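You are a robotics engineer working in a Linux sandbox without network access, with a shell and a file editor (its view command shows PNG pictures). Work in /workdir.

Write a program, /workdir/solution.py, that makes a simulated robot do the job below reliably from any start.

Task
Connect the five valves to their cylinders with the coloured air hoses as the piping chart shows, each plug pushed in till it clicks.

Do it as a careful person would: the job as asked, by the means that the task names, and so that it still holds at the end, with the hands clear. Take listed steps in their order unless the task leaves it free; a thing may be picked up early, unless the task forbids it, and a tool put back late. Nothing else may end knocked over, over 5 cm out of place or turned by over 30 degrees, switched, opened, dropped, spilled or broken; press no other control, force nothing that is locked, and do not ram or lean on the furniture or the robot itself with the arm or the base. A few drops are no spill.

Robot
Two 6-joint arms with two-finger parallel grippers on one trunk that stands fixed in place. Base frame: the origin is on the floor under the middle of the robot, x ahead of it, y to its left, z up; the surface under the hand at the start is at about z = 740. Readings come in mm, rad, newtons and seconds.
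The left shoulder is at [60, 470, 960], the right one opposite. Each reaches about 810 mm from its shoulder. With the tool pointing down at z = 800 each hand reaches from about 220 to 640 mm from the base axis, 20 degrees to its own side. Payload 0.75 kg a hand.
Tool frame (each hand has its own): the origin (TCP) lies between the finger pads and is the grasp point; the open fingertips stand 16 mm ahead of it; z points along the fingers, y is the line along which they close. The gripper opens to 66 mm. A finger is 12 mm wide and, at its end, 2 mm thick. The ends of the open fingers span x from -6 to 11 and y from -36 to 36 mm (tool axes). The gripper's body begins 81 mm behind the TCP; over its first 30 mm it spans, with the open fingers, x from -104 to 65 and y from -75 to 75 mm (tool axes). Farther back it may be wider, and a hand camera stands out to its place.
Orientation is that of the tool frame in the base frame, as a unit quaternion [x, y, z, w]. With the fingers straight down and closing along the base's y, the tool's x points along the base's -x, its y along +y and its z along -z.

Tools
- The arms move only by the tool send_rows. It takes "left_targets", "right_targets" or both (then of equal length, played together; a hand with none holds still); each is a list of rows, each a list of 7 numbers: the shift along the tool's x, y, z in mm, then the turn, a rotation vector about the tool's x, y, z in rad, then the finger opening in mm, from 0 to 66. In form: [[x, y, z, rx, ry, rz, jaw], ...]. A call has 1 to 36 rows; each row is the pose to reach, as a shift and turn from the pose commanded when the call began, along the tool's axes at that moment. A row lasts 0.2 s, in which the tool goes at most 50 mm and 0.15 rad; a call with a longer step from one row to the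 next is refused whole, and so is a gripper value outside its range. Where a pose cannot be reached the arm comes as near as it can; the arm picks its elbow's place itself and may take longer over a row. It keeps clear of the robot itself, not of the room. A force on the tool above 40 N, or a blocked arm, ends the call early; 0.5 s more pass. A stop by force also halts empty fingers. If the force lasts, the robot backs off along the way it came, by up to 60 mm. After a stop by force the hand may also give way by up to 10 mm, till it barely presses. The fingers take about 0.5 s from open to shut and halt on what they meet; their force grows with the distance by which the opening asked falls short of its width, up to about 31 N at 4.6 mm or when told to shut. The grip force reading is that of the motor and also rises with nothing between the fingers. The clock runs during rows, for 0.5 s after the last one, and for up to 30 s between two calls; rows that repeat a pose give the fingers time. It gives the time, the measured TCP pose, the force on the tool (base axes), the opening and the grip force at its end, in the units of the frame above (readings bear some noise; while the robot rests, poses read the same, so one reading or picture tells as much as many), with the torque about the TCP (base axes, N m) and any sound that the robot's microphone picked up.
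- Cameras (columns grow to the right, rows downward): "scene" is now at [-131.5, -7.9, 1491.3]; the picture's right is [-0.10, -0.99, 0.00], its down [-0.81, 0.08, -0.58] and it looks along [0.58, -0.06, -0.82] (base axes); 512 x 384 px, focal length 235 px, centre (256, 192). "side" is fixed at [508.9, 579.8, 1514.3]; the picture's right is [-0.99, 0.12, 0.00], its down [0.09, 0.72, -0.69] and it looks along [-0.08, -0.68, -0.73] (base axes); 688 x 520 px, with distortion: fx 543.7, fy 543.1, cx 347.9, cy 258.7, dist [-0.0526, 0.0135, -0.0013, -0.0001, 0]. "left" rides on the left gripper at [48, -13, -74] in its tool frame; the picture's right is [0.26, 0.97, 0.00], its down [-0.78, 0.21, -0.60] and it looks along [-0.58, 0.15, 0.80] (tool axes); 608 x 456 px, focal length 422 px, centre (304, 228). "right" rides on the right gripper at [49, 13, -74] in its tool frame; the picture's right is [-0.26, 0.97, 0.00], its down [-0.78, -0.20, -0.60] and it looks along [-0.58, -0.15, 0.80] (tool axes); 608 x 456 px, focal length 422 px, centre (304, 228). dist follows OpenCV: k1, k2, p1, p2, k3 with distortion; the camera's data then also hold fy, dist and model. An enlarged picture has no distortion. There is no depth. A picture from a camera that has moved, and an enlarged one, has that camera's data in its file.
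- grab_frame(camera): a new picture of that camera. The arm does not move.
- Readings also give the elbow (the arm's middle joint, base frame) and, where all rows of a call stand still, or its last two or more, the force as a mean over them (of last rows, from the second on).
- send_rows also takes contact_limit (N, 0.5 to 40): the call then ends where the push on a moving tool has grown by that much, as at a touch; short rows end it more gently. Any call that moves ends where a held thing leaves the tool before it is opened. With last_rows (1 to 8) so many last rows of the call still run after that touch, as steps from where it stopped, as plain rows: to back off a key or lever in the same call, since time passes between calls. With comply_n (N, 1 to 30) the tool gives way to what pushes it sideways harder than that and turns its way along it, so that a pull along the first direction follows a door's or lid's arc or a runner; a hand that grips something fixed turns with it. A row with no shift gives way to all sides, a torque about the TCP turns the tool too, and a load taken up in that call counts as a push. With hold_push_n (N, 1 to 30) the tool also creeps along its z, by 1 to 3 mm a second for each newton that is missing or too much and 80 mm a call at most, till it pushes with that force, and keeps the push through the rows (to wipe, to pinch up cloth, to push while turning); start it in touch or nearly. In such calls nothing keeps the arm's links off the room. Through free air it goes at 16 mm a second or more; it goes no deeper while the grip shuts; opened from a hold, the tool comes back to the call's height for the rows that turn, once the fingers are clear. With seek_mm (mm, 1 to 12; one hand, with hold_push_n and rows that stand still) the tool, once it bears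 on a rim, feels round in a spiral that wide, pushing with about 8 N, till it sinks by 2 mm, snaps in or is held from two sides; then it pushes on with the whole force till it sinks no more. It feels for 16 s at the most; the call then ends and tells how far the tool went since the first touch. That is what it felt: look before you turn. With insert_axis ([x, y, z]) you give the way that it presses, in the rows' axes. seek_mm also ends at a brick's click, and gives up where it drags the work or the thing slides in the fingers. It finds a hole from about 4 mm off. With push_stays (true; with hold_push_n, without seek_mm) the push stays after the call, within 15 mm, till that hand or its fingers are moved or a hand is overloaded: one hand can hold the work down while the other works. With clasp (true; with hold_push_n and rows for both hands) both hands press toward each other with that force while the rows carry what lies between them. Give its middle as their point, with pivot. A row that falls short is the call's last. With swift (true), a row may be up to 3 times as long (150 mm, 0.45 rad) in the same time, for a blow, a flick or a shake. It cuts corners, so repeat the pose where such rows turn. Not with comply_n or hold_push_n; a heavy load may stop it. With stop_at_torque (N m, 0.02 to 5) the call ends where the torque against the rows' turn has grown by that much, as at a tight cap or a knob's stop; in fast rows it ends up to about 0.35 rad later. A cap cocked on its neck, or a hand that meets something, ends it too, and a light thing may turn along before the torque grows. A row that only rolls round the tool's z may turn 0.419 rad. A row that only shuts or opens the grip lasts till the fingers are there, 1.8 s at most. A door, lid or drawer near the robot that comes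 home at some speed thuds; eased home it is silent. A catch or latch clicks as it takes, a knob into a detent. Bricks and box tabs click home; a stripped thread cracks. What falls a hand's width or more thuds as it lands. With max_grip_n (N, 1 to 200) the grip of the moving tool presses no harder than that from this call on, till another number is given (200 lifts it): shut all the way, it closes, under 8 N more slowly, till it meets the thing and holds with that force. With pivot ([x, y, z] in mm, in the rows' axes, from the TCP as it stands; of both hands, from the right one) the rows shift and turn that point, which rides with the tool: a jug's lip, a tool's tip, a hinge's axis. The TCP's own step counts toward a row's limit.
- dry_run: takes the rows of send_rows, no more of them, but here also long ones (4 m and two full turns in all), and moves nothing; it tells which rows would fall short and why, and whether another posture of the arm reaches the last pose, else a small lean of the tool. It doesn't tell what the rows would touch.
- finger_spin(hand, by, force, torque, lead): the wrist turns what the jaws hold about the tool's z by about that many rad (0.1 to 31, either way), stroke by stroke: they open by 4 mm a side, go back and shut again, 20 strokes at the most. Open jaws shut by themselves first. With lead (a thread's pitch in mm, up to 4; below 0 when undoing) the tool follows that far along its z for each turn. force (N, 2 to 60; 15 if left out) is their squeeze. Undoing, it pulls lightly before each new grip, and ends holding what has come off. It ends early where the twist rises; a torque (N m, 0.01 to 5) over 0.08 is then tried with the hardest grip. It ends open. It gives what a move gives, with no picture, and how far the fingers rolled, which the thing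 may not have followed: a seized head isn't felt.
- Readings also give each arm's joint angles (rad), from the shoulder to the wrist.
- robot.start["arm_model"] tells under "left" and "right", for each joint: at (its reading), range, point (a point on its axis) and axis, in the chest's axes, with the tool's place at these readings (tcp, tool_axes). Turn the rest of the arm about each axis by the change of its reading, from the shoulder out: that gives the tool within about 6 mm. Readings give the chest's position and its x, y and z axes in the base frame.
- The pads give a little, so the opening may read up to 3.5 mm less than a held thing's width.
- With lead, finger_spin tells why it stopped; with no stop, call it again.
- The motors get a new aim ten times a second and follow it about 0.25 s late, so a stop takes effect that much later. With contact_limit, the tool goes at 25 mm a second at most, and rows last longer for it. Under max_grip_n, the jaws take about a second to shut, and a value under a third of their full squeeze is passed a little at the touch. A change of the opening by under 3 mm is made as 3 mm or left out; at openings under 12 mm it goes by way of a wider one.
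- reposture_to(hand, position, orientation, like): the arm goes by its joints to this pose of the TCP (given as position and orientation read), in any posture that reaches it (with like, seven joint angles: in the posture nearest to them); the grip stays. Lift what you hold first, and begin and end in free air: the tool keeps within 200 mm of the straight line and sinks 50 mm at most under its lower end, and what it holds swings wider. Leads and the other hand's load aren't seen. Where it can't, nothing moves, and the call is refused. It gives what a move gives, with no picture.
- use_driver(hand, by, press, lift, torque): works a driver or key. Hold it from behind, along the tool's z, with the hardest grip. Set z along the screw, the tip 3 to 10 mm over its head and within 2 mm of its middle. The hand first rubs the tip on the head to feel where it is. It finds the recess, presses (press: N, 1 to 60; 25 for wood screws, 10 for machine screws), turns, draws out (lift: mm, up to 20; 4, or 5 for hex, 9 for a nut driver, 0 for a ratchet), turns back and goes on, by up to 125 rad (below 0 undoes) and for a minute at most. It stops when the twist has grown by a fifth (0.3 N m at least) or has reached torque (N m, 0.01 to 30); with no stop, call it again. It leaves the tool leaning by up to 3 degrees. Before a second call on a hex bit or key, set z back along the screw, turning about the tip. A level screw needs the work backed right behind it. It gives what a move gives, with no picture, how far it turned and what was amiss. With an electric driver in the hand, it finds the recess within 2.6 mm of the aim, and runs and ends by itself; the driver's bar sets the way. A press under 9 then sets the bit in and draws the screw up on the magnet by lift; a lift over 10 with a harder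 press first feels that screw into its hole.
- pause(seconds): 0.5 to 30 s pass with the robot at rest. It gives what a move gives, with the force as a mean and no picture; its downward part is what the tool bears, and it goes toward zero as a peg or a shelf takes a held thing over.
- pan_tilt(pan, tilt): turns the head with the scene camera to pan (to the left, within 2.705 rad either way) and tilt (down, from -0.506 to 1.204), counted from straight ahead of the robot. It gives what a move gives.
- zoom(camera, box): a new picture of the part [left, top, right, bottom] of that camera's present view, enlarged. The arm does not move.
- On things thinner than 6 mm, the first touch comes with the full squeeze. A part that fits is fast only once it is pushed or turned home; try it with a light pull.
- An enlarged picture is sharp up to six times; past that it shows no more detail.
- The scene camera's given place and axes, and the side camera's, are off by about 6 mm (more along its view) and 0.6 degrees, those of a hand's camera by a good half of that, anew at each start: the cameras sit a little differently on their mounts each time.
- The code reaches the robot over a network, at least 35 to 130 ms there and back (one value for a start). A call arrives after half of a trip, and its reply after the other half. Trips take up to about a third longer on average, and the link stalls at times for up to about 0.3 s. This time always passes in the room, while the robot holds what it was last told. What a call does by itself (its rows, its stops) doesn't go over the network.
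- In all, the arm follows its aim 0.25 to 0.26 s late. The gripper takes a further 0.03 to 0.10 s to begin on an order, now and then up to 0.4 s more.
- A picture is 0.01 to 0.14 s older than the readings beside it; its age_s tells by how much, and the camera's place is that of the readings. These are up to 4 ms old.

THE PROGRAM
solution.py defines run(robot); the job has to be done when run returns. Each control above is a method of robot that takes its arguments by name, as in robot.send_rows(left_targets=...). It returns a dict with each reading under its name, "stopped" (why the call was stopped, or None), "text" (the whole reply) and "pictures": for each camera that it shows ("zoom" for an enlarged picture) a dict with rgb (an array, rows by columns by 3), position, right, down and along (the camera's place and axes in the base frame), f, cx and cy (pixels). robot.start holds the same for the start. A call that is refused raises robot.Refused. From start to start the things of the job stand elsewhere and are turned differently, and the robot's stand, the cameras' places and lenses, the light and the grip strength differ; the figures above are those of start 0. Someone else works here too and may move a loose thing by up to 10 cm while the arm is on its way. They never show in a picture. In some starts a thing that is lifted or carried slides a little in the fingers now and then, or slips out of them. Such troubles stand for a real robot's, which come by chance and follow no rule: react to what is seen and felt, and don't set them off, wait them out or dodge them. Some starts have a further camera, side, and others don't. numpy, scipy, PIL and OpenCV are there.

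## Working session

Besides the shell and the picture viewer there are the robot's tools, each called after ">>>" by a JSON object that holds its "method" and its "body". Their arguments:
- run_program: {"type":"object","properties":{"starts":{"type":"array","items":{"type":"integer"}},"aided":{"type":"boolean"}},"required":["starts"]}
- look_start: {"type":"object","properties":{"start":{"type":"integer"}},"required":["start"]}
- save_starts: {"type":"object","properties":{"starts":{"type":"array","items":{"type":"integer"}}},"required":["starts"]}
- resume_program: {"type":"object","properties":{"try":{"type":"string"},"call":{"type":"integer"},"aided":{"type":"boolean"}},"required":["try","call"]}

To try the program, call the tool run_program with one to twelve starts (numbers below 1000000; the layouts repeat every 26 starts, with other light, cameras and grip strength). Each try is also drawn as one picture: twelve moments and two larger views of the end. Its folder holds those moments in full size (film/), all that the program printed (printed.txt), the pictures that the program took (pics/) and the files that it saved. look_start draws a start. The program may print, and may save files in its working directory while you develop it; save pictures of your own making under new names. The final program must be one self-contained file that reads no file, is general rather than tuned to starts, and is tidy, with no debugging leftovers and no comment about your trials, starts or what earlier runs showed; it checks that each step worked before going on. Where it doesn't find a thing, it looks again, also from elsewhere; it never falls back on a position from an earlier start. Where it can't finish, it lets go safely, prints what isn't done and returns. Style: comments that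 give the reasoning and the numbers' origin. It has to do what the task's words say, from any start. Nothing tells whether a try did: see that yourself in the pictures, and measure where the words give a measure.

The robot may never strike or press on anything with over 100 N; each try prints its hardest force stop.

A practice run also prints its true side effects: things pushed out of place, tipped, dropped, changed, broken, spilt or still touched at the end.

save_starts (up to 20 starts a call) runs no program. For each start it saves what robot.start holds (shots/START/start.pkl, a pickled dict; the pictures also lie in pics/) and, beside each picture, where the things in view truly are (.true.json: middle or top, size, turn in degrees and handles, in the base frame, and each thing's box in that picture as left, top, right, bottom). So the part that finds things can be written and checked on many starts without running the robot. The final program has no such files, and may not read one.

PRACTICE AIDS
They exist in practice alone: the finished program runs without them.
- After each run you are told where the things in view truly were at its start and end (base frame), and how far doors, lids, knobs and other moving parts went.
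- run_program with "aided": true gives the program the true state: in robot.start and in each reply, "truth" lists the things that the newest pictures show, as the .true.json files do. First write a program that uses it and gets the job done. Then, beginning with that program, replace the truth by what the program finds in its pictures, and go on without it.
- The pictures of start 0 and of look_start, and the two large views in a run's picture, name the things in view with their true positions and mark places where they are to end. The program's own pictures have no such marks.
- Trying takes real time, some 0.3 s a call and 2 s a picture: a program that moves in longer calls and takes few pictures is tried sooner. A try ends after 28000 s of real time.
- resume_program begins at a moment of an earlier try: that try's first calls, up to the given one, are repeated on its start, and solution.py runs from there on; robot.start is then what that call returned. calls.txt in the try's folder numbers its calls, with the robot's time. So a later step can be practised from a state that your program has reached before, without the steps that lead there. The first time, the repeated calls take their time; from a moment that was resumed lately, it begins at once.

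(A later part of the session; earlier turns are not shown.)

```bash
cd /workdir && cat src/p5_hand.py src/p6_plan.py
```

```text
# ---------------------------------------------------------------- one arm with its camera

# The joints' springs (N m per rad, shoulder to wrist), from how far they yield to a known push.
STIFFNESS = np.array([69., 240, 240, 23, 100, 9])
# How far the true arm may lie from the motors' reading: joint zeros (degrees), sag of the two weak
# wrist joints (rad per N m), the rack's place as the head camera gave it, and the tool's seat.
DOUBT = np.r_[np.array([1, .5, .4, 3.5, 2, 2.5]) * DEG, .02, .015,
              8, 6, 3, np.array([.1, .1, .4]) * DEG, 1, 1, 1.5, np.full(3, .35 * DEG)]


class Setback(Exception):
    """A step did not work out; the job goes on from a new look at the bench."""


class Link:
    """The robot's controls. A refusal becomes a Setback, and a click counts whichever call reports it."""

    def __init__(self, robot):
        self.robot, self.start, self.clicks = robot, robot.start, 0

    def __getattr__(self, control):
        def call(**arguments):
            try:
                reply = getattr(self.robot, control)(**arguments)
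            except self.robot.Refused as refusal:
                raise Setback(str(refusal))
            self.clicks += any(sound in str(reply.get('heard')) for sound in ('snap', 'click'))
            return reply
        return call


def tool_turn(yaw, lean, roll=0.):
    """The tool pointing down, leant forward, rolled about that forward line and turned to a heading."""
    return spin(Z, yaw) @ spin(X, roll) @ spin(Y, -lean) @ np.diag([-1., 1, -1])


class Hand:
    """Moves one arm in the rack's frame, allowing for its slack, its sag and its false readings."""

    def __init__(self, robot, side):
        self.robot, self.side = robot, side
        self.sign = 1 if side == 'left' else -1
        self.arm = Arm(robot.start, side)
        self.read(robot.start)
        self.aim, self.jaw = self.q.copy(), 66.
        self.rack = np.eye(4)
        self.mount = None  # tool to camera
        self.held, self.clarity = None, 0  # a held plug's pose in the tool's frame, and how well it showed
        self.errors, self.sightings = np.zeros(len(DOUBT)), []
        self.forget()

    def read(self, reply):
        self.reply = reply
        self.q = np.array(reply[self.side + '_joint angles'], float)[Arm.JOINTS]
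        # The angles come rounded to a milliradian, which is 0.7 mm; the tool's place is read finer.
        at = self.arm.pose(self.q)[:3, 3]
        self.q[:3] += np.linalg.solve(self.arm.jacobian(self.q, at)[:3, :3], reply[self.side + '_position'] - at)
        self.gap, self.force = reply[self.side + '_finger_gap'], reply[self.side + '_wrist_force']

    # ---- where the tool truly is

    def modelled(self, q, errors, load):
        true = q + errors[:6] + np.r_[0, 0, 0, errors[6:8], 0] * load
        return inverse(self.rack @ nudge(errors[8:14])) @ self.arm.pose(true) @ nudge(errors[14:])

    def pose(self, q=None):
        q = self.q if q is None else q
        return inverse(self.fix) @ self.modelled(q, self.errors, self.arm.load(q))

    def angles(self, T):
        """The readings at which the tool has a pose; None out of reach."""
        e = self.errors
        q = self.arm.angles(self.rack @ nudge(e[8:14]) @ self.fix @ T @ inverse(nudge(e[14:])))
        return None if q is None else q - e[:6] - np.r_[0, 0, 0, e[6:8], 0] * self.arm.load(q - e[:6])

    def room(self, T):
        return self.arm.room(self.angles(T))

    def forget(self):
        """Drops the correction that held near the last place sighted."""
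        self.fix, self.fix_cov, self.sighted_at = np.eye(4), spread(2.5, .6), None

    # ---- looking

    def look(self):
        return grab(self.robot, self.side)

    def hide_fingers(self, view, sides=(-1, 1), grow=4):
        for side in sides:
            view.hide(apply(self.mount, finger_hull(self.gap, side)), grow)

    def to_camera(self):
        return self.mount @ inverse(self.pose())

    def find_mount(self, views):
        """Places the camera on the gripper by the open fingers' outline; it is 2 to 4 mm off as given."""
        read = frame(Rotation.from_quat(self.reply[self.side + '_orientation']).as_matrix(),
                     self.reply[self.side + '_position'])
        given, edges = inverse(views[-1].pose) @ read, finger_edges(self.gap)
        matchers, fits = [Matcher(view, 44, 2) for view in views], []
        # At a wrong distance a rib of one finger passes for its outline, so each distance is tried.
        for farther in range(-8, 17, 2):
            scores = sum(matcher.scores(edges, shifted(given, farther * Z)) for matcher in matchers)
            shift = matchers[0].shifts.reshape(-1, 2)[scores.argmax()] * 95 / views[0].f  # the tips are 95 mm away
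            fits.append(Fit(views, lambda eye: edges, lambda x: nudge(x) @ given, spread([3, 3, 4], .35),
                            [12, 8, 5, 3, 2], np.r_[shift, farther, 0, 0, 0]))
        fit = max(fits, key=lambda fit: fit.share)
        self.mount = fit.pose
        return fit.share > .75

    def sight_rack(self, view, y, wide=0):
        """Corrects the pose by the rack round the place y; `wide` (pixels) first searches that far."""
        at, T, here = frame(p=y * Y), self.to_camera(), self.pose()
        if wide:
            matcher, edges = Matcher(view, wide, 2), rack_edges(inverse(T)[:3, 3])
            rolled = [frame(spin(Z, roll)) @ T for roll in np.arange(-8, 9, 1.6) * DEG * wide / 80]
            (_, (du, dv)), T = max(((matcher.best(edges, T), T) for T in rolled), key=lambda match: match[0][0])
            T = nudge([0, 0, 0, -dv / view.f, du / view.f, 0]) @ T
            prior, reaches = spread(12, 3), [14, 10, 7, 5, 3, 2, 2]
        elif self.sighted_at is None:
            prior, reaches = self.fix_cov, [12, 8, 5, 3, 2, 2]
        else:
            # The readings hold to about a fiftieth of the way gone since.
            gone = np.linalg.norm(here[:3, 3] - self.sighted_at)
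            prior, reaches = self.fix_cov + spread(.3 + gone / 50, .08 + gone / 300), [6, 4, 2, 2]
        fit = Fit([view], rack_edges, lambda x: T @ at @ nudge(x) @ inverse(at), prior, reaches)
        if fit.share < .6 or fit.count < 25:
            return None
        self.fix = self.modelled(self.q, self.errors, self.arm.load(self.q)) @ inverse(self.mount) @ fit.pose
        self.fix_cov, self.sighted_at = fit.cov, self.pose()[:3, 3]
        # The arm's model is good to about 0.7 mm and 0.15 degrees at best.
        weight = np.linalg.inv(np.linalg.cholesky(
            np.linalg.inv(fit.info + np.linalg.inv(spread(30, 10))) + spread(.7, .15)))
        return self.q.copy(), self.arm.load(self.q), inverse(at) @ inverse(fit.pose) @ self.mount, at, weight

    def learn(self, sighting):
        """Fits the arm's errors to all the sightings of the rack so far."""
        self.sightings.append(sighting)

        def misses(u):
            return np.concatenate([u] + [weight @ numbers(seen @ inverse(self.modelled(q, u * DOUBT, load)) @ at)
                                         for q, load, seen, at, weight in self.sightings])

        self.errors = DOUBT * least_squares(misses, self.errors / DOUBT, loss='soft_l1', f_scale=2, max_nfev=8).x
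        self.forget()

    # ---- moving

    def slack(self, q):
        """The aim's lead over each joint as it moves down and up: sag under load, and friction.

        The friction is taken at four fifths of its size, so that a reversal errs on the short side.
        """
        load = self.arm.load(q)
        sag = -np.array([0, 2.15, 1.8, 10, 5.8, 0]) * load
        friction = np.array([2, 4.8, 2.7, 3.3, 4.3, 3.5]) + np.array([0, 1, 1.5, 6, 0, 0]) * abs(load)
        return (sag - .8 * friction) / 1000, (sag + .8 * friction) / 1000

    def send(self, aims):
        """Sends the motors through joint aims; raises Setback if the robot stops short."""
        aims = list(aims) + [aims[-1]]
        for first in range(0, len(aims), 36):
            origin = inverse(self.arm.pose(self.aim))
            rows = [[*map(float, numbers(origin @ self.arm.pose(aim))), float(self.jaw)] for aim in aims[first:first + 36]]
            self.read(self.robot.send_rows(**{self.side + '_targets': rows}))
            self.aim = aims[first:first + 36][-1]
            if self.reply['stopped']:
                self.aim = self.q + np.mean(self.slack(self.q), 0)
                raise Setback(self.reply['stopped'])

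    def follow(self, route, pace=1.):
        """Moves freely through joint angles, leading each joint by its slack in the way that it turns."""
        aims, q, lead = [], self.q, self.aim - self.q
        for goal in route:
            low, high = self.slack(goal)
            still = np.array([.3, .3, .3, 1.5, 1, 3]) / 1000  # turns that shift the tool by 0.2 mm or less
            lead = np.where(goal - q > still, high, np.where(goal - q < -still, low, np.clip(lead, low, high)))
            last = aims[-1] if aims else self.aim
            step = numbers(inverse(self.arm.pose(last)) @ self.arm.pose(goal + lead))
            count = int(max(np.linalg.norm(step[:3]) / 40, np.linalg.norm(step[3:]) / .12,
                            abs(goal + lead - last).max() / .15) / pace) + 1
            aims += [last + (goal + lead - last) * (i + 1) / count for i in range(count)]
            q = goal
        self.send(aims)
        self.aim = self.q + np.clip(self.aim - self.q, *self.slack(self.q))

    def step_to(self, T, pace=.5):
        """A short move through free air."""
        q = self.angles(T)
        if self.arm.room(q) < -.02:
            raise Setback('out of reach')
        self.follow([q], pace)

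    def glide(self, shift):
        """Shifts the aim without turning it.

        Small turns reach the motors in jumps of some 10 mrad, which throw the tool about by 2 mm;
        plain shifts that keep their direction are followed to 0.3 mm.
        """
        aim = self.arm.angles(shifted(self.arm.pose(self.aim), self.rack[:3, :3] @ shift))
        if self.arm.room(aim) < -.1:
            raise Setback('out of reach')
        self.send([aim])

    def sink(self, point, heights):
        """Glides down to heights over a point until something bears the hand; friction alone reads up to 6 N."""
        for height in heights:
            if self.force[2] < 12:
                self.glide(point + height * Z - self.pose()[:3, 3])

    def press(self, T, lead, force, at):
        """Aims at a pose, plus the slack `lead`, plus what the joints' springs need for a force at a point."""
        q = self.angles(T)
        if q is None:
            raise Setback('out of reach')
        J = self.arm.jacobian(q, apply(self.arm.pose(q) @ inverse(T), at))
        yields = J[:3].T @ self.rack[:3, :3] / 1000 / STIFFNESS[:, None]  # rad per N along the rack's axes
        # The robot counts as blocked once its weak waist lags by 0.13 rad. A side force, which the bore
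        # bears, keeps the waist under that.
        waist = yields[0] @ force
        force = force - (waist - np.clip(waist, -.11, .11)) / yields[0, 1] * Y
        aim = q + lead + yields @ force
        count = int(abs(aim - self.aim).max() / .04) + 2
        self.send([self.aim + (aim - self.aim) * (i + 1) / count for i in range(count)])

    def relax(self):
        """Takes off whatever force the aim holds."""
        rest = self.q + np.mean(self.slack(self.q), 0)
        self.send([self.aim + (rest - self.aim) * share for share in (.34, .67, 1)])

    def set_jaw(self, opening):
        self.jaw = opening
        self.send([self.aim] * 2)

    def reposture(self, T):
        """Lets the robot find its own way to a pose of the base frame."""
        self.read(self.robot.reposture_to(hand=self.side, position=[float(v) for v in T[:3, 3]],
                                          orientation=Rotation.from_matrix(T[:3, :3]).as_quat().tolist()))
        self.aim = self.arm.angles(T)


# ---------------------------------------------------------------- keeping clear, and choosing grips

# Leant this far, the housing on the gripper's back stays in front of the cylinders' heads,
# and the camera looks at the port from just above the plug.
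LEAN = 40 * DEG
OVERHEAD = BENCH + 100  # the fingertips then clear the hoses, which arch up to 50 mm from their ports
OPENING = 27.  # leaves 5 mm beside the sleeve, and passes between seated plugs


def skin(xs, ys, zs, pitch=14):
    """Points over a box."""
    axes = [np.linspace(a, b, int(abs(b - a) / pitch) + 2) for a, b in (xs, ys, zs)]
    grid = np.stack(np.meshgrid(*axes, indexing='ij'), -1)
    inner = np.zeros(grid.shape[:3], bool)
    inner[1:-1, 1:-1, 1:-1] = True
    return grid[~inner]


# The gripper in the tool's axes: rail, motor and wrist, housing, camera; and one finger, y from its pad.
BODY = np.vstack([skin((-28, 28), (-75, 75), (-81, -108)), skin((-32, 32), (-38, 38), (-108, -270), 22),
                  skin((-105, -28), (-22, 22), (-97, -138)), skin((38, 65), (-25, 25), (-72, -98))])
DIGIT = np.vstack([FINGER[:3] + (FINGER[[5, 4, 3]] - FINGER[:3]) * share for share in np.arange(0, 1.1, .25)]
                  + [skin((-24, 28), (0, 36), (-45, -81), 18)])


def gripper_points(gap):
    finger = DIGIT + gap / 2 * Y
    return np.vstack([finger, finger * (1, -1, 1), BODY])


def rack_clearance(points):
    outside = np.maximum(np.maximum(RACK_BOXES[:, 0] - points[:, None], points[:, None] - RACK_BOXES[:, 1]), 0)
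    return np.sqrt((outside ** 2).sum(-1).min())


def clearance(hand, T, gap, survey):
    """The gripper's least distance from the rack, from foreign things and from the robot's own base plate."""
    points = apply(T, gripper_points(gap))
    base = apply(hand.rack, points)
    plate = np.maximum(base[:, 0] - 160, base[:, 2] - 840).min()
    near = points[points[:, 0] > -40]
    return min(rack_clearance(near) if len(near) else 40, survey.clearance(points), plate)


def elbow_clearance(hand, q, survey):
    """The elbow's distance from the wall at the bench's right end; the arm is some 100 mm thick there."""
    return apply(inverse(hand.rack), hand.arm.chain(q)[1][2])[1] - survey.right_end - 50


def level(plug):
    """A plug's frame without its roll."""
    return frame(spin(Z, heading(plug)) @ spin(Y, -np.arcsin(np.clip(plug[2, 0], -1, 1))), plug[:3, 3])


class Grip:
    """A way to hold a plug by its sleeve: the tool's lean and roll, facing the tip or (backward) the hose."""

    def __init__(self, lean, roll, backward=False):
        self.lean, self.roll, self.backward = lean, roll, backward
        # The pads reach past the sleeve's axis until the lower fingertip is at the bench.
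        down = np.array([np.sin(lean), 0, np.cos(lean)])
        past = (8 - 7 * abs(np.sin(roll))) / np.cos(roll)
        tip, along = np.array([4.1, 0, 14.5]), np.array([.1, 0, 1])  # the pad's middle line
        touch = tip + along * ((FINGER[:3] @ down).max() - past - tip @ down) / (along @ down)
        R = tool_turn(np.pi * backward, lean, roll)
        self.tool = frame(R, GRIP * X - R @ touch)  # in the plug's frame

    def poses(self, plug):
        """Where the tool looks from afar, where it looks from just above, and where it grips."""
        T = level(plug) @ self.tool
        back = -spin(Z, heading(plug) + np.pi * self.backward)[:, 0] * (.3 + self.lean)
        return shifted(T, 62 * back + 55 * Z), shifted(T, 11 * back + 22 * Z), T

    def cost(self, hand, plug, survey, spare=0.):
        """How awkward this grip is here, or None if it cannot be had; `spare` asks for more room."""
        poses = self.poses(plug)
        room = min(hand.room(T) for T in poses[::-2])
        if room < .04 + spare / 100:
            return None
        clear = min(clearance(hand, T, OPENING, survey) for T in poses[::-2])
        if clear < 5 + spare:
            return None
        return abs(self.roll) / DEG + 5 * self.backward + 200 * max(0, .15 - room) + 2 * max(0, 14 - clear)


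PLUGGING_GRIPS = [Grip(LEAN, roll * DEG) for roll in (0, -12, 12, -24, 24)]
MOVING_GRIPS = [Grip(lean * DEG, roll * DEG, backward) for roll in (0, -18, 18, -36, 36)
                for backward in (False, True) for lean in (20, 40, 0)]
# A bare hose is only 6 mm high, so both fingertips have to come down flat on the bench.
HOSE_GRIPS = [Grip(lean * DEG, 0, backward) for lean in (0, 15) for backward in (False, True)]


def best_grip(grips, hand, plug, survey, spare=0.):
    """(cost, grip), or None."""
    best = None
    for grip in grips:
        cost = grip.cost(hand, plug, survey, spare)
        if cost is not None and (best is None or cost < best[0]):
            best = cost, grip
            if cost < 6:
                break
    return best


def unrolled(held):
    """A held plug's frame (in the tool's) rolled so that its y lies along the tool's."""
    z = unit(np.cross(held[:3, 0], Y))
    return frame(np.c_[held[:3, 0], np.cross(z, held[:3, 0]), z], held[:3, 3])


def centred(held):
    """A held plug's frame as the pads leave it: midway between them, and parallel to them."""
    axis = unit(held[:3, 0] * (1, 0, 1))
    return frame(np.c_[axis, Y, np.cross(axis, Y)], held[:3, 3] * (1, 0, 1))


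def offering(held, tip, roll):
    """The tool's pose that holds the plug along X with its tip at a point."""
    return frame(spin(X, roll), np.asarray(tip) - TIP * X) @ inverse(unrolled(held))


def port_roll(hand, held, port):
    """(cost, roll): the least roll about the port's axis at which the arm can push a held plug home."""
    best = None
    for roll in np.array([0, -8, 8, -16, 16, -24, 24, -32, 32]) * DEG:
        first, home = (offering(held, (x, PORT_Y[port], 0), roll) for x in (-55, 14))
        room = min(hand.room(first), hand.room(home))
        clear = rack_clearance(apply(home, gripper_points(OPENING)))
        if room > .04 and clear > 2:
            cost = abs(roll) / DEG + 300 * max(0, .16 - room) + 3 * max(0, 10 - clear)
            best = min(best or (cost, roll), (cost, roll))
    return best


def route(hand, waypoints):
    """Joint angles along straight lines through poses, bending the line where it is hard to follow."""
    angles, start = [], hand.pose()
    for goal in waypoints:
        way = numbers(inverse(start) @ goal)
        count = int(max(np.linalg.norm(way[:3]) / 75, np.linalg.norm(way[3:]) / .35)) + 1
        line = [hand.angles(between(start, goal, (i + 1) / count)) for i in range(count)]
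        if hand.arm.room(line[-1]) < -.02:
            return None
        angles += [q for q in line[:-1] if hand.arm.room(q) > .08] + line[-1:]
        start = goal
    return angles


def route_clearance(hand, angles, survey, gap, loaded):
    """The least clearance on the way, leaving out the first 15 mm, where the tool is known to be free."""
    least, last, start = 99., hand.q, hand.pose()[:3, 3]
    for q in angles:
        count = int(abs(q - last).max() / .07) + 1
        for i in range(count):
            now = last + (q - last) * (i + 1) / count
            T = hand.pose(now)
            if np.linalg.norm(T[:3, 3] - start) > 15:
                points = apply(T, np.vstack([gripper_points(gap)[::3], loaded]))
                least = min(least, clearance(hand, T, gap, survey), points[:, 2].min() - BENCH - 10,
                            rack_clearance(points[-len(loaded):]), elbow_clearance(hand, now, survey))
        last = q
    return least


def travel(hand, goal, survey, held=None, pace=1.):
    """Goes to a pose over the top of all hoses, and higher or farther from the rack if need be."""
    start = hand.pose()
    loaded = np.zeros((1, 3)) if held is None else apply(held, [[TIP, 0, 0], [0, 0, 0]])
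    gap = max(hand.gap, hand.jaw)
    wanted = min(14., clearance(hand, goal, gap, survey) - 3, clearance(hand, start, gap, survey))
    best = None
    for rise, back in ((0, 0), (0, -100), (50, -100), (50, -160), (130, -120), (130, -200), (220, -150)):
        raised = [frame(T[:3, :3], (min(T[0, 3], back), T[1, 3], max(T[2, 3], OVERHEAD + rise))) for T in (start, goal)]
        stops = [T for T, end in zip(raised, (start, goal)) if abs(T - end).max() > 8 and hand.room(T) > 0]
        angles = route(hand, stops + [goal])
        if angles is None:
            break
        clear = route_clearance(hand, angles, survey, gap, loaded)
        if best is None or clear > best[0]:
            best = clear, angles
        if clear >= wanted:
            break
    if best is None or best[0] < min(3., wanted):
        raise Setback('no clear way')
    hand.follow(best[1], pace)
    if np.linalg.norm(hand.pose()[:3, 3] - goal[:3, 3]) > 25:  # a free arm arrives within 10 mm
        raise Setback('something holds the hand back')


# ---------------------------------------------------------------- carrying a loose hose
# A stage is a place for the held plug: x, y, height over the bench, heading and dip in degrees.
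# A hose is stiff. It leaves the plug straight, and its other end hangs some 120 mm behind and 390 mm lower.

HANG = 490.  # from this height the other end clears all that lies on the bench
# Where a hose can end that makes a quarter turn from its port: how awkward it is, x, and how far to the side.
FAR_PLACES = ((0, -185, 335), (3, -215, 345), (5, -150, 340), (12, -150, 300), (25, -130, 270))
PLAIN_HOLD = inverse(PLUGGING_GRIPS[0].tool)


def carrying(held, stage):
    x, y, height, yaw, dip = stage
    return frame(spin(Z, yaw * DEG) @ spin(Y, dip * DEG), (x, y, BENCH + height)) @ inverse(unrolled(held))


def can_carry(hand, held, stage, survey):
    q = hand.angles(carrying(held, stage))
    return hand.arm.room(q) > .1 and elbow_clearance(hand, q, survey) > 14


def lowering(hand, held, port, far, survey):
    """The stages that set a hanging hose's other end down at `far` and lay it from there toward a port, or None.

    The plug points along the bench until the hose lies, for the bench is shallower than a hose is long.
    """
    s, y, stages = hand.sign, PORT_Y[port], []
    for stage in ((far[0] + 17, far[1] - s * 120, HANG, -s * 82, 0), (far[0] + 17, far[1] - s * 120, 415, -s * 82, 0),
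                  (far[0] * .7, far[1] - s * 330, 268, -s * 67, 10),
                  (-80, y + s * max(s * (far[1] - y) - 370, -60), 156, -s * 32, 10)):
        # An arm at full stretch stays a little to its own side, and lower for that.
        nearby = (stage + k * np.array([0, s * 15, -8, 0, 0]) for k in range(1 if stage[2] > 400 else 5))
        stages.append(next((near for near in nearby if can_carry(hand, held, near, survey)), None))
    return None if any(stage is None for stage in stages) else stages


def hoisting(hand, held, plug, top, survey):
    """The stages that draw a hose up along its own line, which shifts no other, and turn it in the air to `top`."""
    s, (x, y, _) = hand.sign, apply(plug, 200 * X)
    drawn = np.array([np.clip(x, -185, -100), s * min(s * y, 460), 150, heading(plug) / DEG, 0])
    above = np.r_[drawn[:2], HANG, drawn[3:]]
    up = next((stage for stage in np.linspace(above, top, 26) if can_carry(hand, held, stage, survey)), top)
    stages = [drawn, up] if can_carry(hand, held, drawn, survey) else [up]
    if s * up[3] > 0:  # the hose swings round behind the plug, so it turns near the rack
        halfway = up + (top - up) * up[3] / (up[3] - top[3])
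        stages.append(np.r_[-90, halfway[1:]])
    return stages + [top]
```

```bash
cd /workdir && sed -n 1,330p src/p7_job.py
```

```text
# ---------------------------------------------------------------- the job

BENCH_Z = 740.  # the height given for the work surface; the hands' cameras correct it
MOST_PUSH = 20.
MOST_STEPS = 60  # ten plugs take about fifteen steps; the rest is room for bad luck
HEAD_TURNS = ((-.05, .85), (-.15, .7), (.1, .95), (-.3, .8), (.25, .8))  # pan and tilt

# A port to fill, with the ways to serve it: (cost, hand, far). With `far` the hand first lifts the whole
# hose and lays it out afresh, so that its other plug comes to lie there.
Goal = collections.namedtuple('Goal', 'colour port ways')
# A hand takes a hose at `handle`, which is its plug or (`bare`) the hose itself, and either lays that down
# at `place` or plugs it in.
Step = collections.namedtuple('Step', 'cost colour port hand grip handle bare place far', defaults=(False, None, None))


class Job:
    def __init__(self, robot):
        self.robot = Link(robot)
        self.hands = [Hand(self.robot, side) for side in ('left', 'right')]
        self.head_turns = list(HEAD_TURNS)
        self.colours = self.survey = self.whole = self.camera = None
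        self.seated = set()
        self.history = []  # the steps so far that have not seated a plug
        self.refuges = []  # where the thing in the hand can be laid down after a setback

    # ---- getting to know the place

    @staticmethod
    def parking(hand):
        """High over the arm's own corner of the bench, out of the head camera's way (base frame)."""
        return frame(tool_turn(-hand.sign * 10 * DEG, 10 * DEG), (330, hand.sign * 430, 1000))

    def park(self, hand):
        hand.forget()
        try:
            travel(hand, hand.pose(hand.arm.angles(self.parking(hand))), self.survey)
        except Setback:
            with contextlib.suppress(Setback):
                hand.step_to(shifted(hand.pose(), 90 * Z - 30 * X))
            hand.reposture(self.parking(hand))

    def bench_views(self):
        corners = list(itertools.product((190, 620), (-560, 440), (BENCH_Z,))) + [(560, 0, BENCH_Z + 150)]
        return zoom_tiles(self.robot, self.whole, np.array(corners))

    def look_round(self):
        """Finds the rack, and reads the chart if that is still to do, with the head turned anew for each try."""
        while self.head_turns:
            pan, tilt = self.head_turns.pop(0)
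            self.robot.pan_tilt(pan=pan, tilt=tilt)
            self.whole = grab(self.robot, 'scene')
            views = self.bench_views()
            found = locate_rack(views, BENCH_Z)
            if found is None:
                continue
            rack, self.camera = found
            self.survey = Survey(views, self.camera)
            if self.colours:
                return True
            for hand in self.hands:
                hand.rack = rack
            column = self.whole.pixels(inverse(self.camera)[:3, 3])[0]
            for edges in sheets(self.whole, column)[:4]:
                self.colours = read_chart(zoom(self.robot, 'scene', edges))
                if self.colours:
                    return True
        return False

    def calibrate(self, hand):
        """Learns the arm's errors from the rack, seen first from afar and then from the sides."""
        s, middle = hand.sign, 150 if hand.sign > 0 else -170
        stands = [(-220, 0, 220, 0, 15), (-200, 0, 130, 0, 28), (-150, 150, 90, -40, 30), (-190, -110, 80, 40, 36),
                  (-260, 60, 170, -15, 25), (-230, -60, 140, 15, 30), (-160, 0, 60, 0, 40)]
        views = [hand.look()]
        for x, y, z, yaw, lean in stands:
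            T = frame(tool_turn(s * yaw * DEG, lean * DEG), (x, middle + s * y, z))
            if len(hand.sightings) == 4 or hand.room(T) < .05:
                continue
            try:
                travel(hand, T, self.survey)
            except Setback:
                continue
            view = hand.look()
            if hand.mount is None or len(views) < 4:
                views.append(view)
                if not hand.find_mount(views):
                    continue
            hand.hide_fingers(view)
            sighting = hand.sight_rack(view, middle, (80, 40, 24)[min(len(hand.sightings), 2)])
            if sighting:
                hand.learn(sighting)
            hand.forget()
            view.hidden[:] = 0
        self.park(hand)
        return len(hand.sightings) >= 2

    # ---- taking a plug and laying it down

    @staticmethod
    def spot(hand, step, expected, doubt):
        """The handle's pose by the hand's camera, or None if it does not show where it is expected."""
        view, T = hand.look(), hand.to_camera()
        hand.hide_fingers(view)
        if step.bare:
            found = find_hose(view, step.colour, T @ expected)
            return None if found is None else inverse(T) @ found
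        fit = fit_plug(view, step.colour, T @ level(expected), doubt)
        return inverse(T) @ fit.pose if fit.share > .55 else None

    def take(self, step):
        """Grips a plug or a hose that lies on the bench, and lifts it."""
        hand, grip, handle = step.hand, step.grip, step.handle
        hand.jaw = 40.
        travel(hand, grip.poses(handle)[0], self.survey)
        seen = self.spot(hand, step, handle, spread([7, 6, 3.5], [40, 3, 5]))
        hand.jaw = OPENING
        if seen is None:
            # Another hose may cross the line of sight; from higher up it does not.
            hand.step_to(shifted(grip.poses(handle)[1], 45 * Z))
            seen = self.spot(hand, step, handle, spread([7, 6, 3.5], [40, 5, 7]))
        if seen is None:
            raise Setback('it is not where it was')
        for _ in range(3):
            handle = seen
            if grip.cost(hand, handle, self.survey, -4) is None:
                raise Setback('it lies awkwardly')
            hand.step_to(grip.poses(handle)[1])
            seen = self.spot(hand, step, handle, spread([3.5, 2.5, 2], [40, 2, 2.5]))
            if seen is None:
                break
            off = numbers(inverse(hand.pose()) @ grip.poses(seen)[1])
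            if np.linalg.norm(off[:3]) < 7 and np.linalg.norm(off[3:]) < 5 * DEG:
                handle = seen
                break
        goal = grip.poses(handle)[2]
        # In a rolled grip the lower finger, standing open, meets the bench early.
        floor = shifted(goal, (OPENING - 14) / 2 * abs(np.sin(grip.roll)) * Z)
        hand.step_to(shifted(floor, 13 * Z))
        hand.sink(floor[:3, 3], (7, 2, -1.5))  # the last 1.5 mm make sure that the fingertips are at the bench
        if hand.pose()[2, 3] - goal[2, 3] > 3.5:
            # A fingertip may stand on something beside the plug; nearer the plug it slips down between the two.
            hand.set_jaw(11. if step.bare else 19.)
            hand.sink(goal[:3, 3], (0,))
            if hand.pose()[2, 3] - goal[2, 3] > 4.5:
                raise Setback('something is in the way of a finger')
        hand.set_jaw(0.)
        self.check_grip(step)
        hand.held, self.refuges = centred(inverse(hand.pose()) @ handle), [handle]
        if not step.bare and self.survey.near(apply(handle, 18 * X), set(COLOURS) - {step.colour}) < 20:
            # A hose over the nipple would be lifted with it and catch on the fingers.
            hand.step_to(shifted(hand.pose(), 5 * Z - 28 * level(handle)[:3, 0]))
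        hand.step_to(shifted(hand.pose(), 45 * Z))
        self.check_grip(step)

    @staticmethod
    def check_grip(step):
        """The pads give by some 1.5 mm on the 15 mm sleeve and on the 6 mm hose."""
        if abs(step.hand.gap - (4.7 if step.bare else 13.7)) > 2.5:
            raise Setback('the fingers shut to %.0f mm' % step.hand.gap)

    def feel(self, hand, view, colour, search):
        """Sees how the plug lies in the fingers; it searches if told to, or if the plug seems to have slid."""
        hidden, view.hidden = view.hidden, np.zeros_like(view.hidden)
        hand.hide_fingers(view, (-hand.sign,), 2)
        # Against the rack the plug's outline is too unsure to tell its distance any better.
        ray = unit(inverse(hand.mount @ hand.held)[:3, 3])
        flat = np.eye(6) - .8 * np.outer(np.r_[ray, 0, 0, 0], np.r_[ray, 0, 0, 0])
        fit = fit_plug(view, colour, hand.mount @ hand.held, flat @ spread([.3, .15, .3], [1, .5, .25]) @ flat, False)
        if search or fit.share < hand.clarity - .15:
            other = fit_plug(view, colour, hand.mount @ centred(hand.held), spread([3.5, .4, 2.5], [40, 4, .7]))
            if other.share > fit.share + .1 or not hand.clarity:
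                fit = other
            hand.clarity = fit.share
        view.hidden = hidden
        if fit.share < .4:
            raise Setback('the plug does not show in the fingers')
        hand.held = inverse(hand.mount) @ fit.pose

    def lay_down(self, step, place):
        """Lays what the hand holds at a place on the bench."""
        hand, T = step.hand, step.grip.poses(place)[2]
        travel(hand, shifted(T, 30 * Z), self.survey, hand.held, .6)
        hand.step_to(shifted(T, 3 * Z))
        self.let_go(step)

    @staticmethod
    def let_go(step):
        step.hand.held = None
        step.hand.set_jaw(55. if step.bare else OPENING)  # a bent hose would stay wedged in a narrow gap
        step.hand.step_to(shifted(step.hand.pose(), 45 * Z - 10 * X))

    def pay_out(self, step):
        """Draws the hose up out of all the others, and lays it on top of them from `far` toward its port.

        So its second plug comes to lie where it is easy to take, and no finished loop can trap it.
        """
        hand = step.hand
        stages = lowering(hand, hand.held, step.port, step.far, self.survey)
        if stages is None:
            raise Setback('the hose cannot be laid out with this grip')
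        top, *downward = stages
        for stage in hoisting(hand, hand.held, step.handle, top, self.survey):
            travel(hand, carrying(hand.held, stage), self.survey, hand.held, .5)
        self.robot.pause(seconds=2)  # for the swing to die down
        places = [frame(spin(Z, -hand.sign * turn * DEG), (x, PORT_Y[step.port] + hand.sign * dy, LYING))
                  for turn in (70, 35) for x in (-150, -190, -120) for dy in (0, -40, 40)]
        self.refuges = sorted(places, key=lambda place: self.crowding(step.colour, place, 10)) + self.refuges
        for stage in downward:
            travel(hand, carrying(hand.held, stage), self.survey, hand.held, .4)

    # ---- plugging it in

    def align(self, hand, colour, port, search=False, wide=0):
        """Places both the plug and the port by one picture."""
        view = hand.look()
        self.feel(hand, view, colour, search)
        hand.hide_fingers(view)
        view.hide(apply(hand.mount @ hand.held, PLUG_HULL), 3)
        for other in self.seated:
            view.hide(apply(hand.to_camera() @ seat(other), PLUG_HULL), 5)
        return hand.sight_rack(view, PORT_Y[port], wide)

    @staticmethod
    def tip(hand, port):
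        return apply(hand.pose() @ hand.held, TIP * X) - PORT_Y[port] * Y

    def approach(self, hand, colour, port, aim):
        """Brings the tip up to the port's face at the point `aim` (y, z), without a joint reversing.

        Gives the aim's lead and where the tip touches, or None if the plug has turned in the fingers.
        """
        for x in (-34, -25, -18, -12, -7.5, -4, -1.5, 1):
            tip = self.tip(hand, port)
            step = x - tip[0]
            if step > .7:
                hand.glide(np.r_[step, np.clip(.8 * (aim - tip[1:]), -.45 * step, .45 * step)])
            if x in (-18, -7.5):
                before = hand.held[:3, 0]
                self.align(hand, colour, port)
                if hand.held[:3, 0] @ before < np.cos(2.5 * DEG):
                    return None
            if x == -1.5:
                lead, touch = hand.aim - hand.q, self.tip(hand, port)[1:]
        return lead, touch

    def push(self, hand, port, roll, lead, patience):
        """Pushes along the port's axis, harder whenever the plug stalls, until it clicks.

        A tip that has not sunk in at `patience` newtons has missed the bore.
        """
        mouth, force, clicks = PORT_Y[port] * Y, 2., self.robot.clicks
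        goal = self.tip(hand, port)
        for _ in range(20):
            before = self.tip(hand, port)
            # At its mouth the bore centres the tip, and from there the push keeps its line.
            goal = np.r_[before[0] + 1.2, (before if before[0] < 2.5 else goal)[1:]]
            hand.press(offering(hand.held, mouth + goal, roll), lead, force * X, mouth)
            depth = self.tip(hand, port)[0]
            if self.robot.clicks > clicks:
                return
            if depth - before[0] < 1.2:
                if force >= MOST_PUSH or (force >= patience and depth < 2):
                    return
                force += 3

    def insert(self, hand, colour, port, roll):
        """Offers the held plug to the port until it clicks, aiming a little differently after each miss."""
        mouth, misses, clicks = PORT_Y[port] * Y, [], self.robot.clicks
        offer = lambda *point: offering(hand.held, mouth + point, roll)
        travel(hand, offer(-62, 0, 2), self.survey, hand.held, .6)
        sighting = self.align(hand, colour, port)
        if sighting is None:
            hand.step_to(offer(-70, 0, 20))
            sighting = self.align(hand, colour, port, wide=24)
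        if sighting is None:
            raise Setback('the port does not show')
        for attempt in range(7):
            roll = self.check_hold(hand, colour, port)
            hand.step_to(offer(-45, 0, 0))
            arrival = self.approach(hand, colour, port, next_try(misses))
            if arrival:
                with contextlib.suppress(Setback):
                    self.push(hand, port, roll, arrival[0], 5 + 6 * (attempt % 3 == 2))
                with contextlib.suppress(Setback):
                    hand.relax()
                if self.robot.clicks > clicks:
                    return sighting
                if self.tip(hand, port)[0] < 5.5:
                    misses.append(arrival[1])
                for back in (4, 10):
                    hand.step_to(shifted(hand.pose(), -back * X))
            hand.step_to(offer(-62, 0, 2))
            self.align(hand, colour, port, True)
        raise Setback('the plug does not go in')

    def check_hold(self, hand, colour, port):
        """The roll for pushing the plug home as it is held now.

        A plug that shows badly, or sits at the very fingertips, is better taken anew than pushed.
        Black shows less against the fingers, and each earlier step for the port lowers the demand.
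        """
        excuse = .03 * sum(step.port == port for step in self.history) + .13 * (colour == 'black')
        if hand.clarity < .56 - excuse or apply(hand.held, GRIP * X) @ (np.sin(LEAN), 0, np.cos(LEAN)) > 16.5:
            raise Setback('the plug sits badly in the fingers')
        way = port_roll(hand, hand.held, port)
        if way is None:
            raise Setback('the port is out of reach with this grip')
        return way[1]

    def plug_in(self, step):
        hand, colour, port, clicks = step.hand, step.colour, step.port, self.robot.clicks
        hand.clarity = 0
        self.feel(hand, hand.look(), colour, True)
        roll = self.check_hold(hand, colour, port)
        if step.far is not None:
            self.pay_out(step)
        try:
            sighting = self.insert(hand, colour, port, roll)
        finally:
            if self.robot.clicks > clicks:
                self.seated.add(port)
                hand.held = None
        hand.set_jaw(OPENING - 3)
        T = hand.pose()
        hand.step_to(shifted(T, -14 * X + 14 * T[:3, :3] @ [-np.sin(LEAN), 0, -np.cos(LEAN)]))
        hand.step_to(shifted(T, -55 * X + 55 * Z))
        hand.learn(sighting)
```

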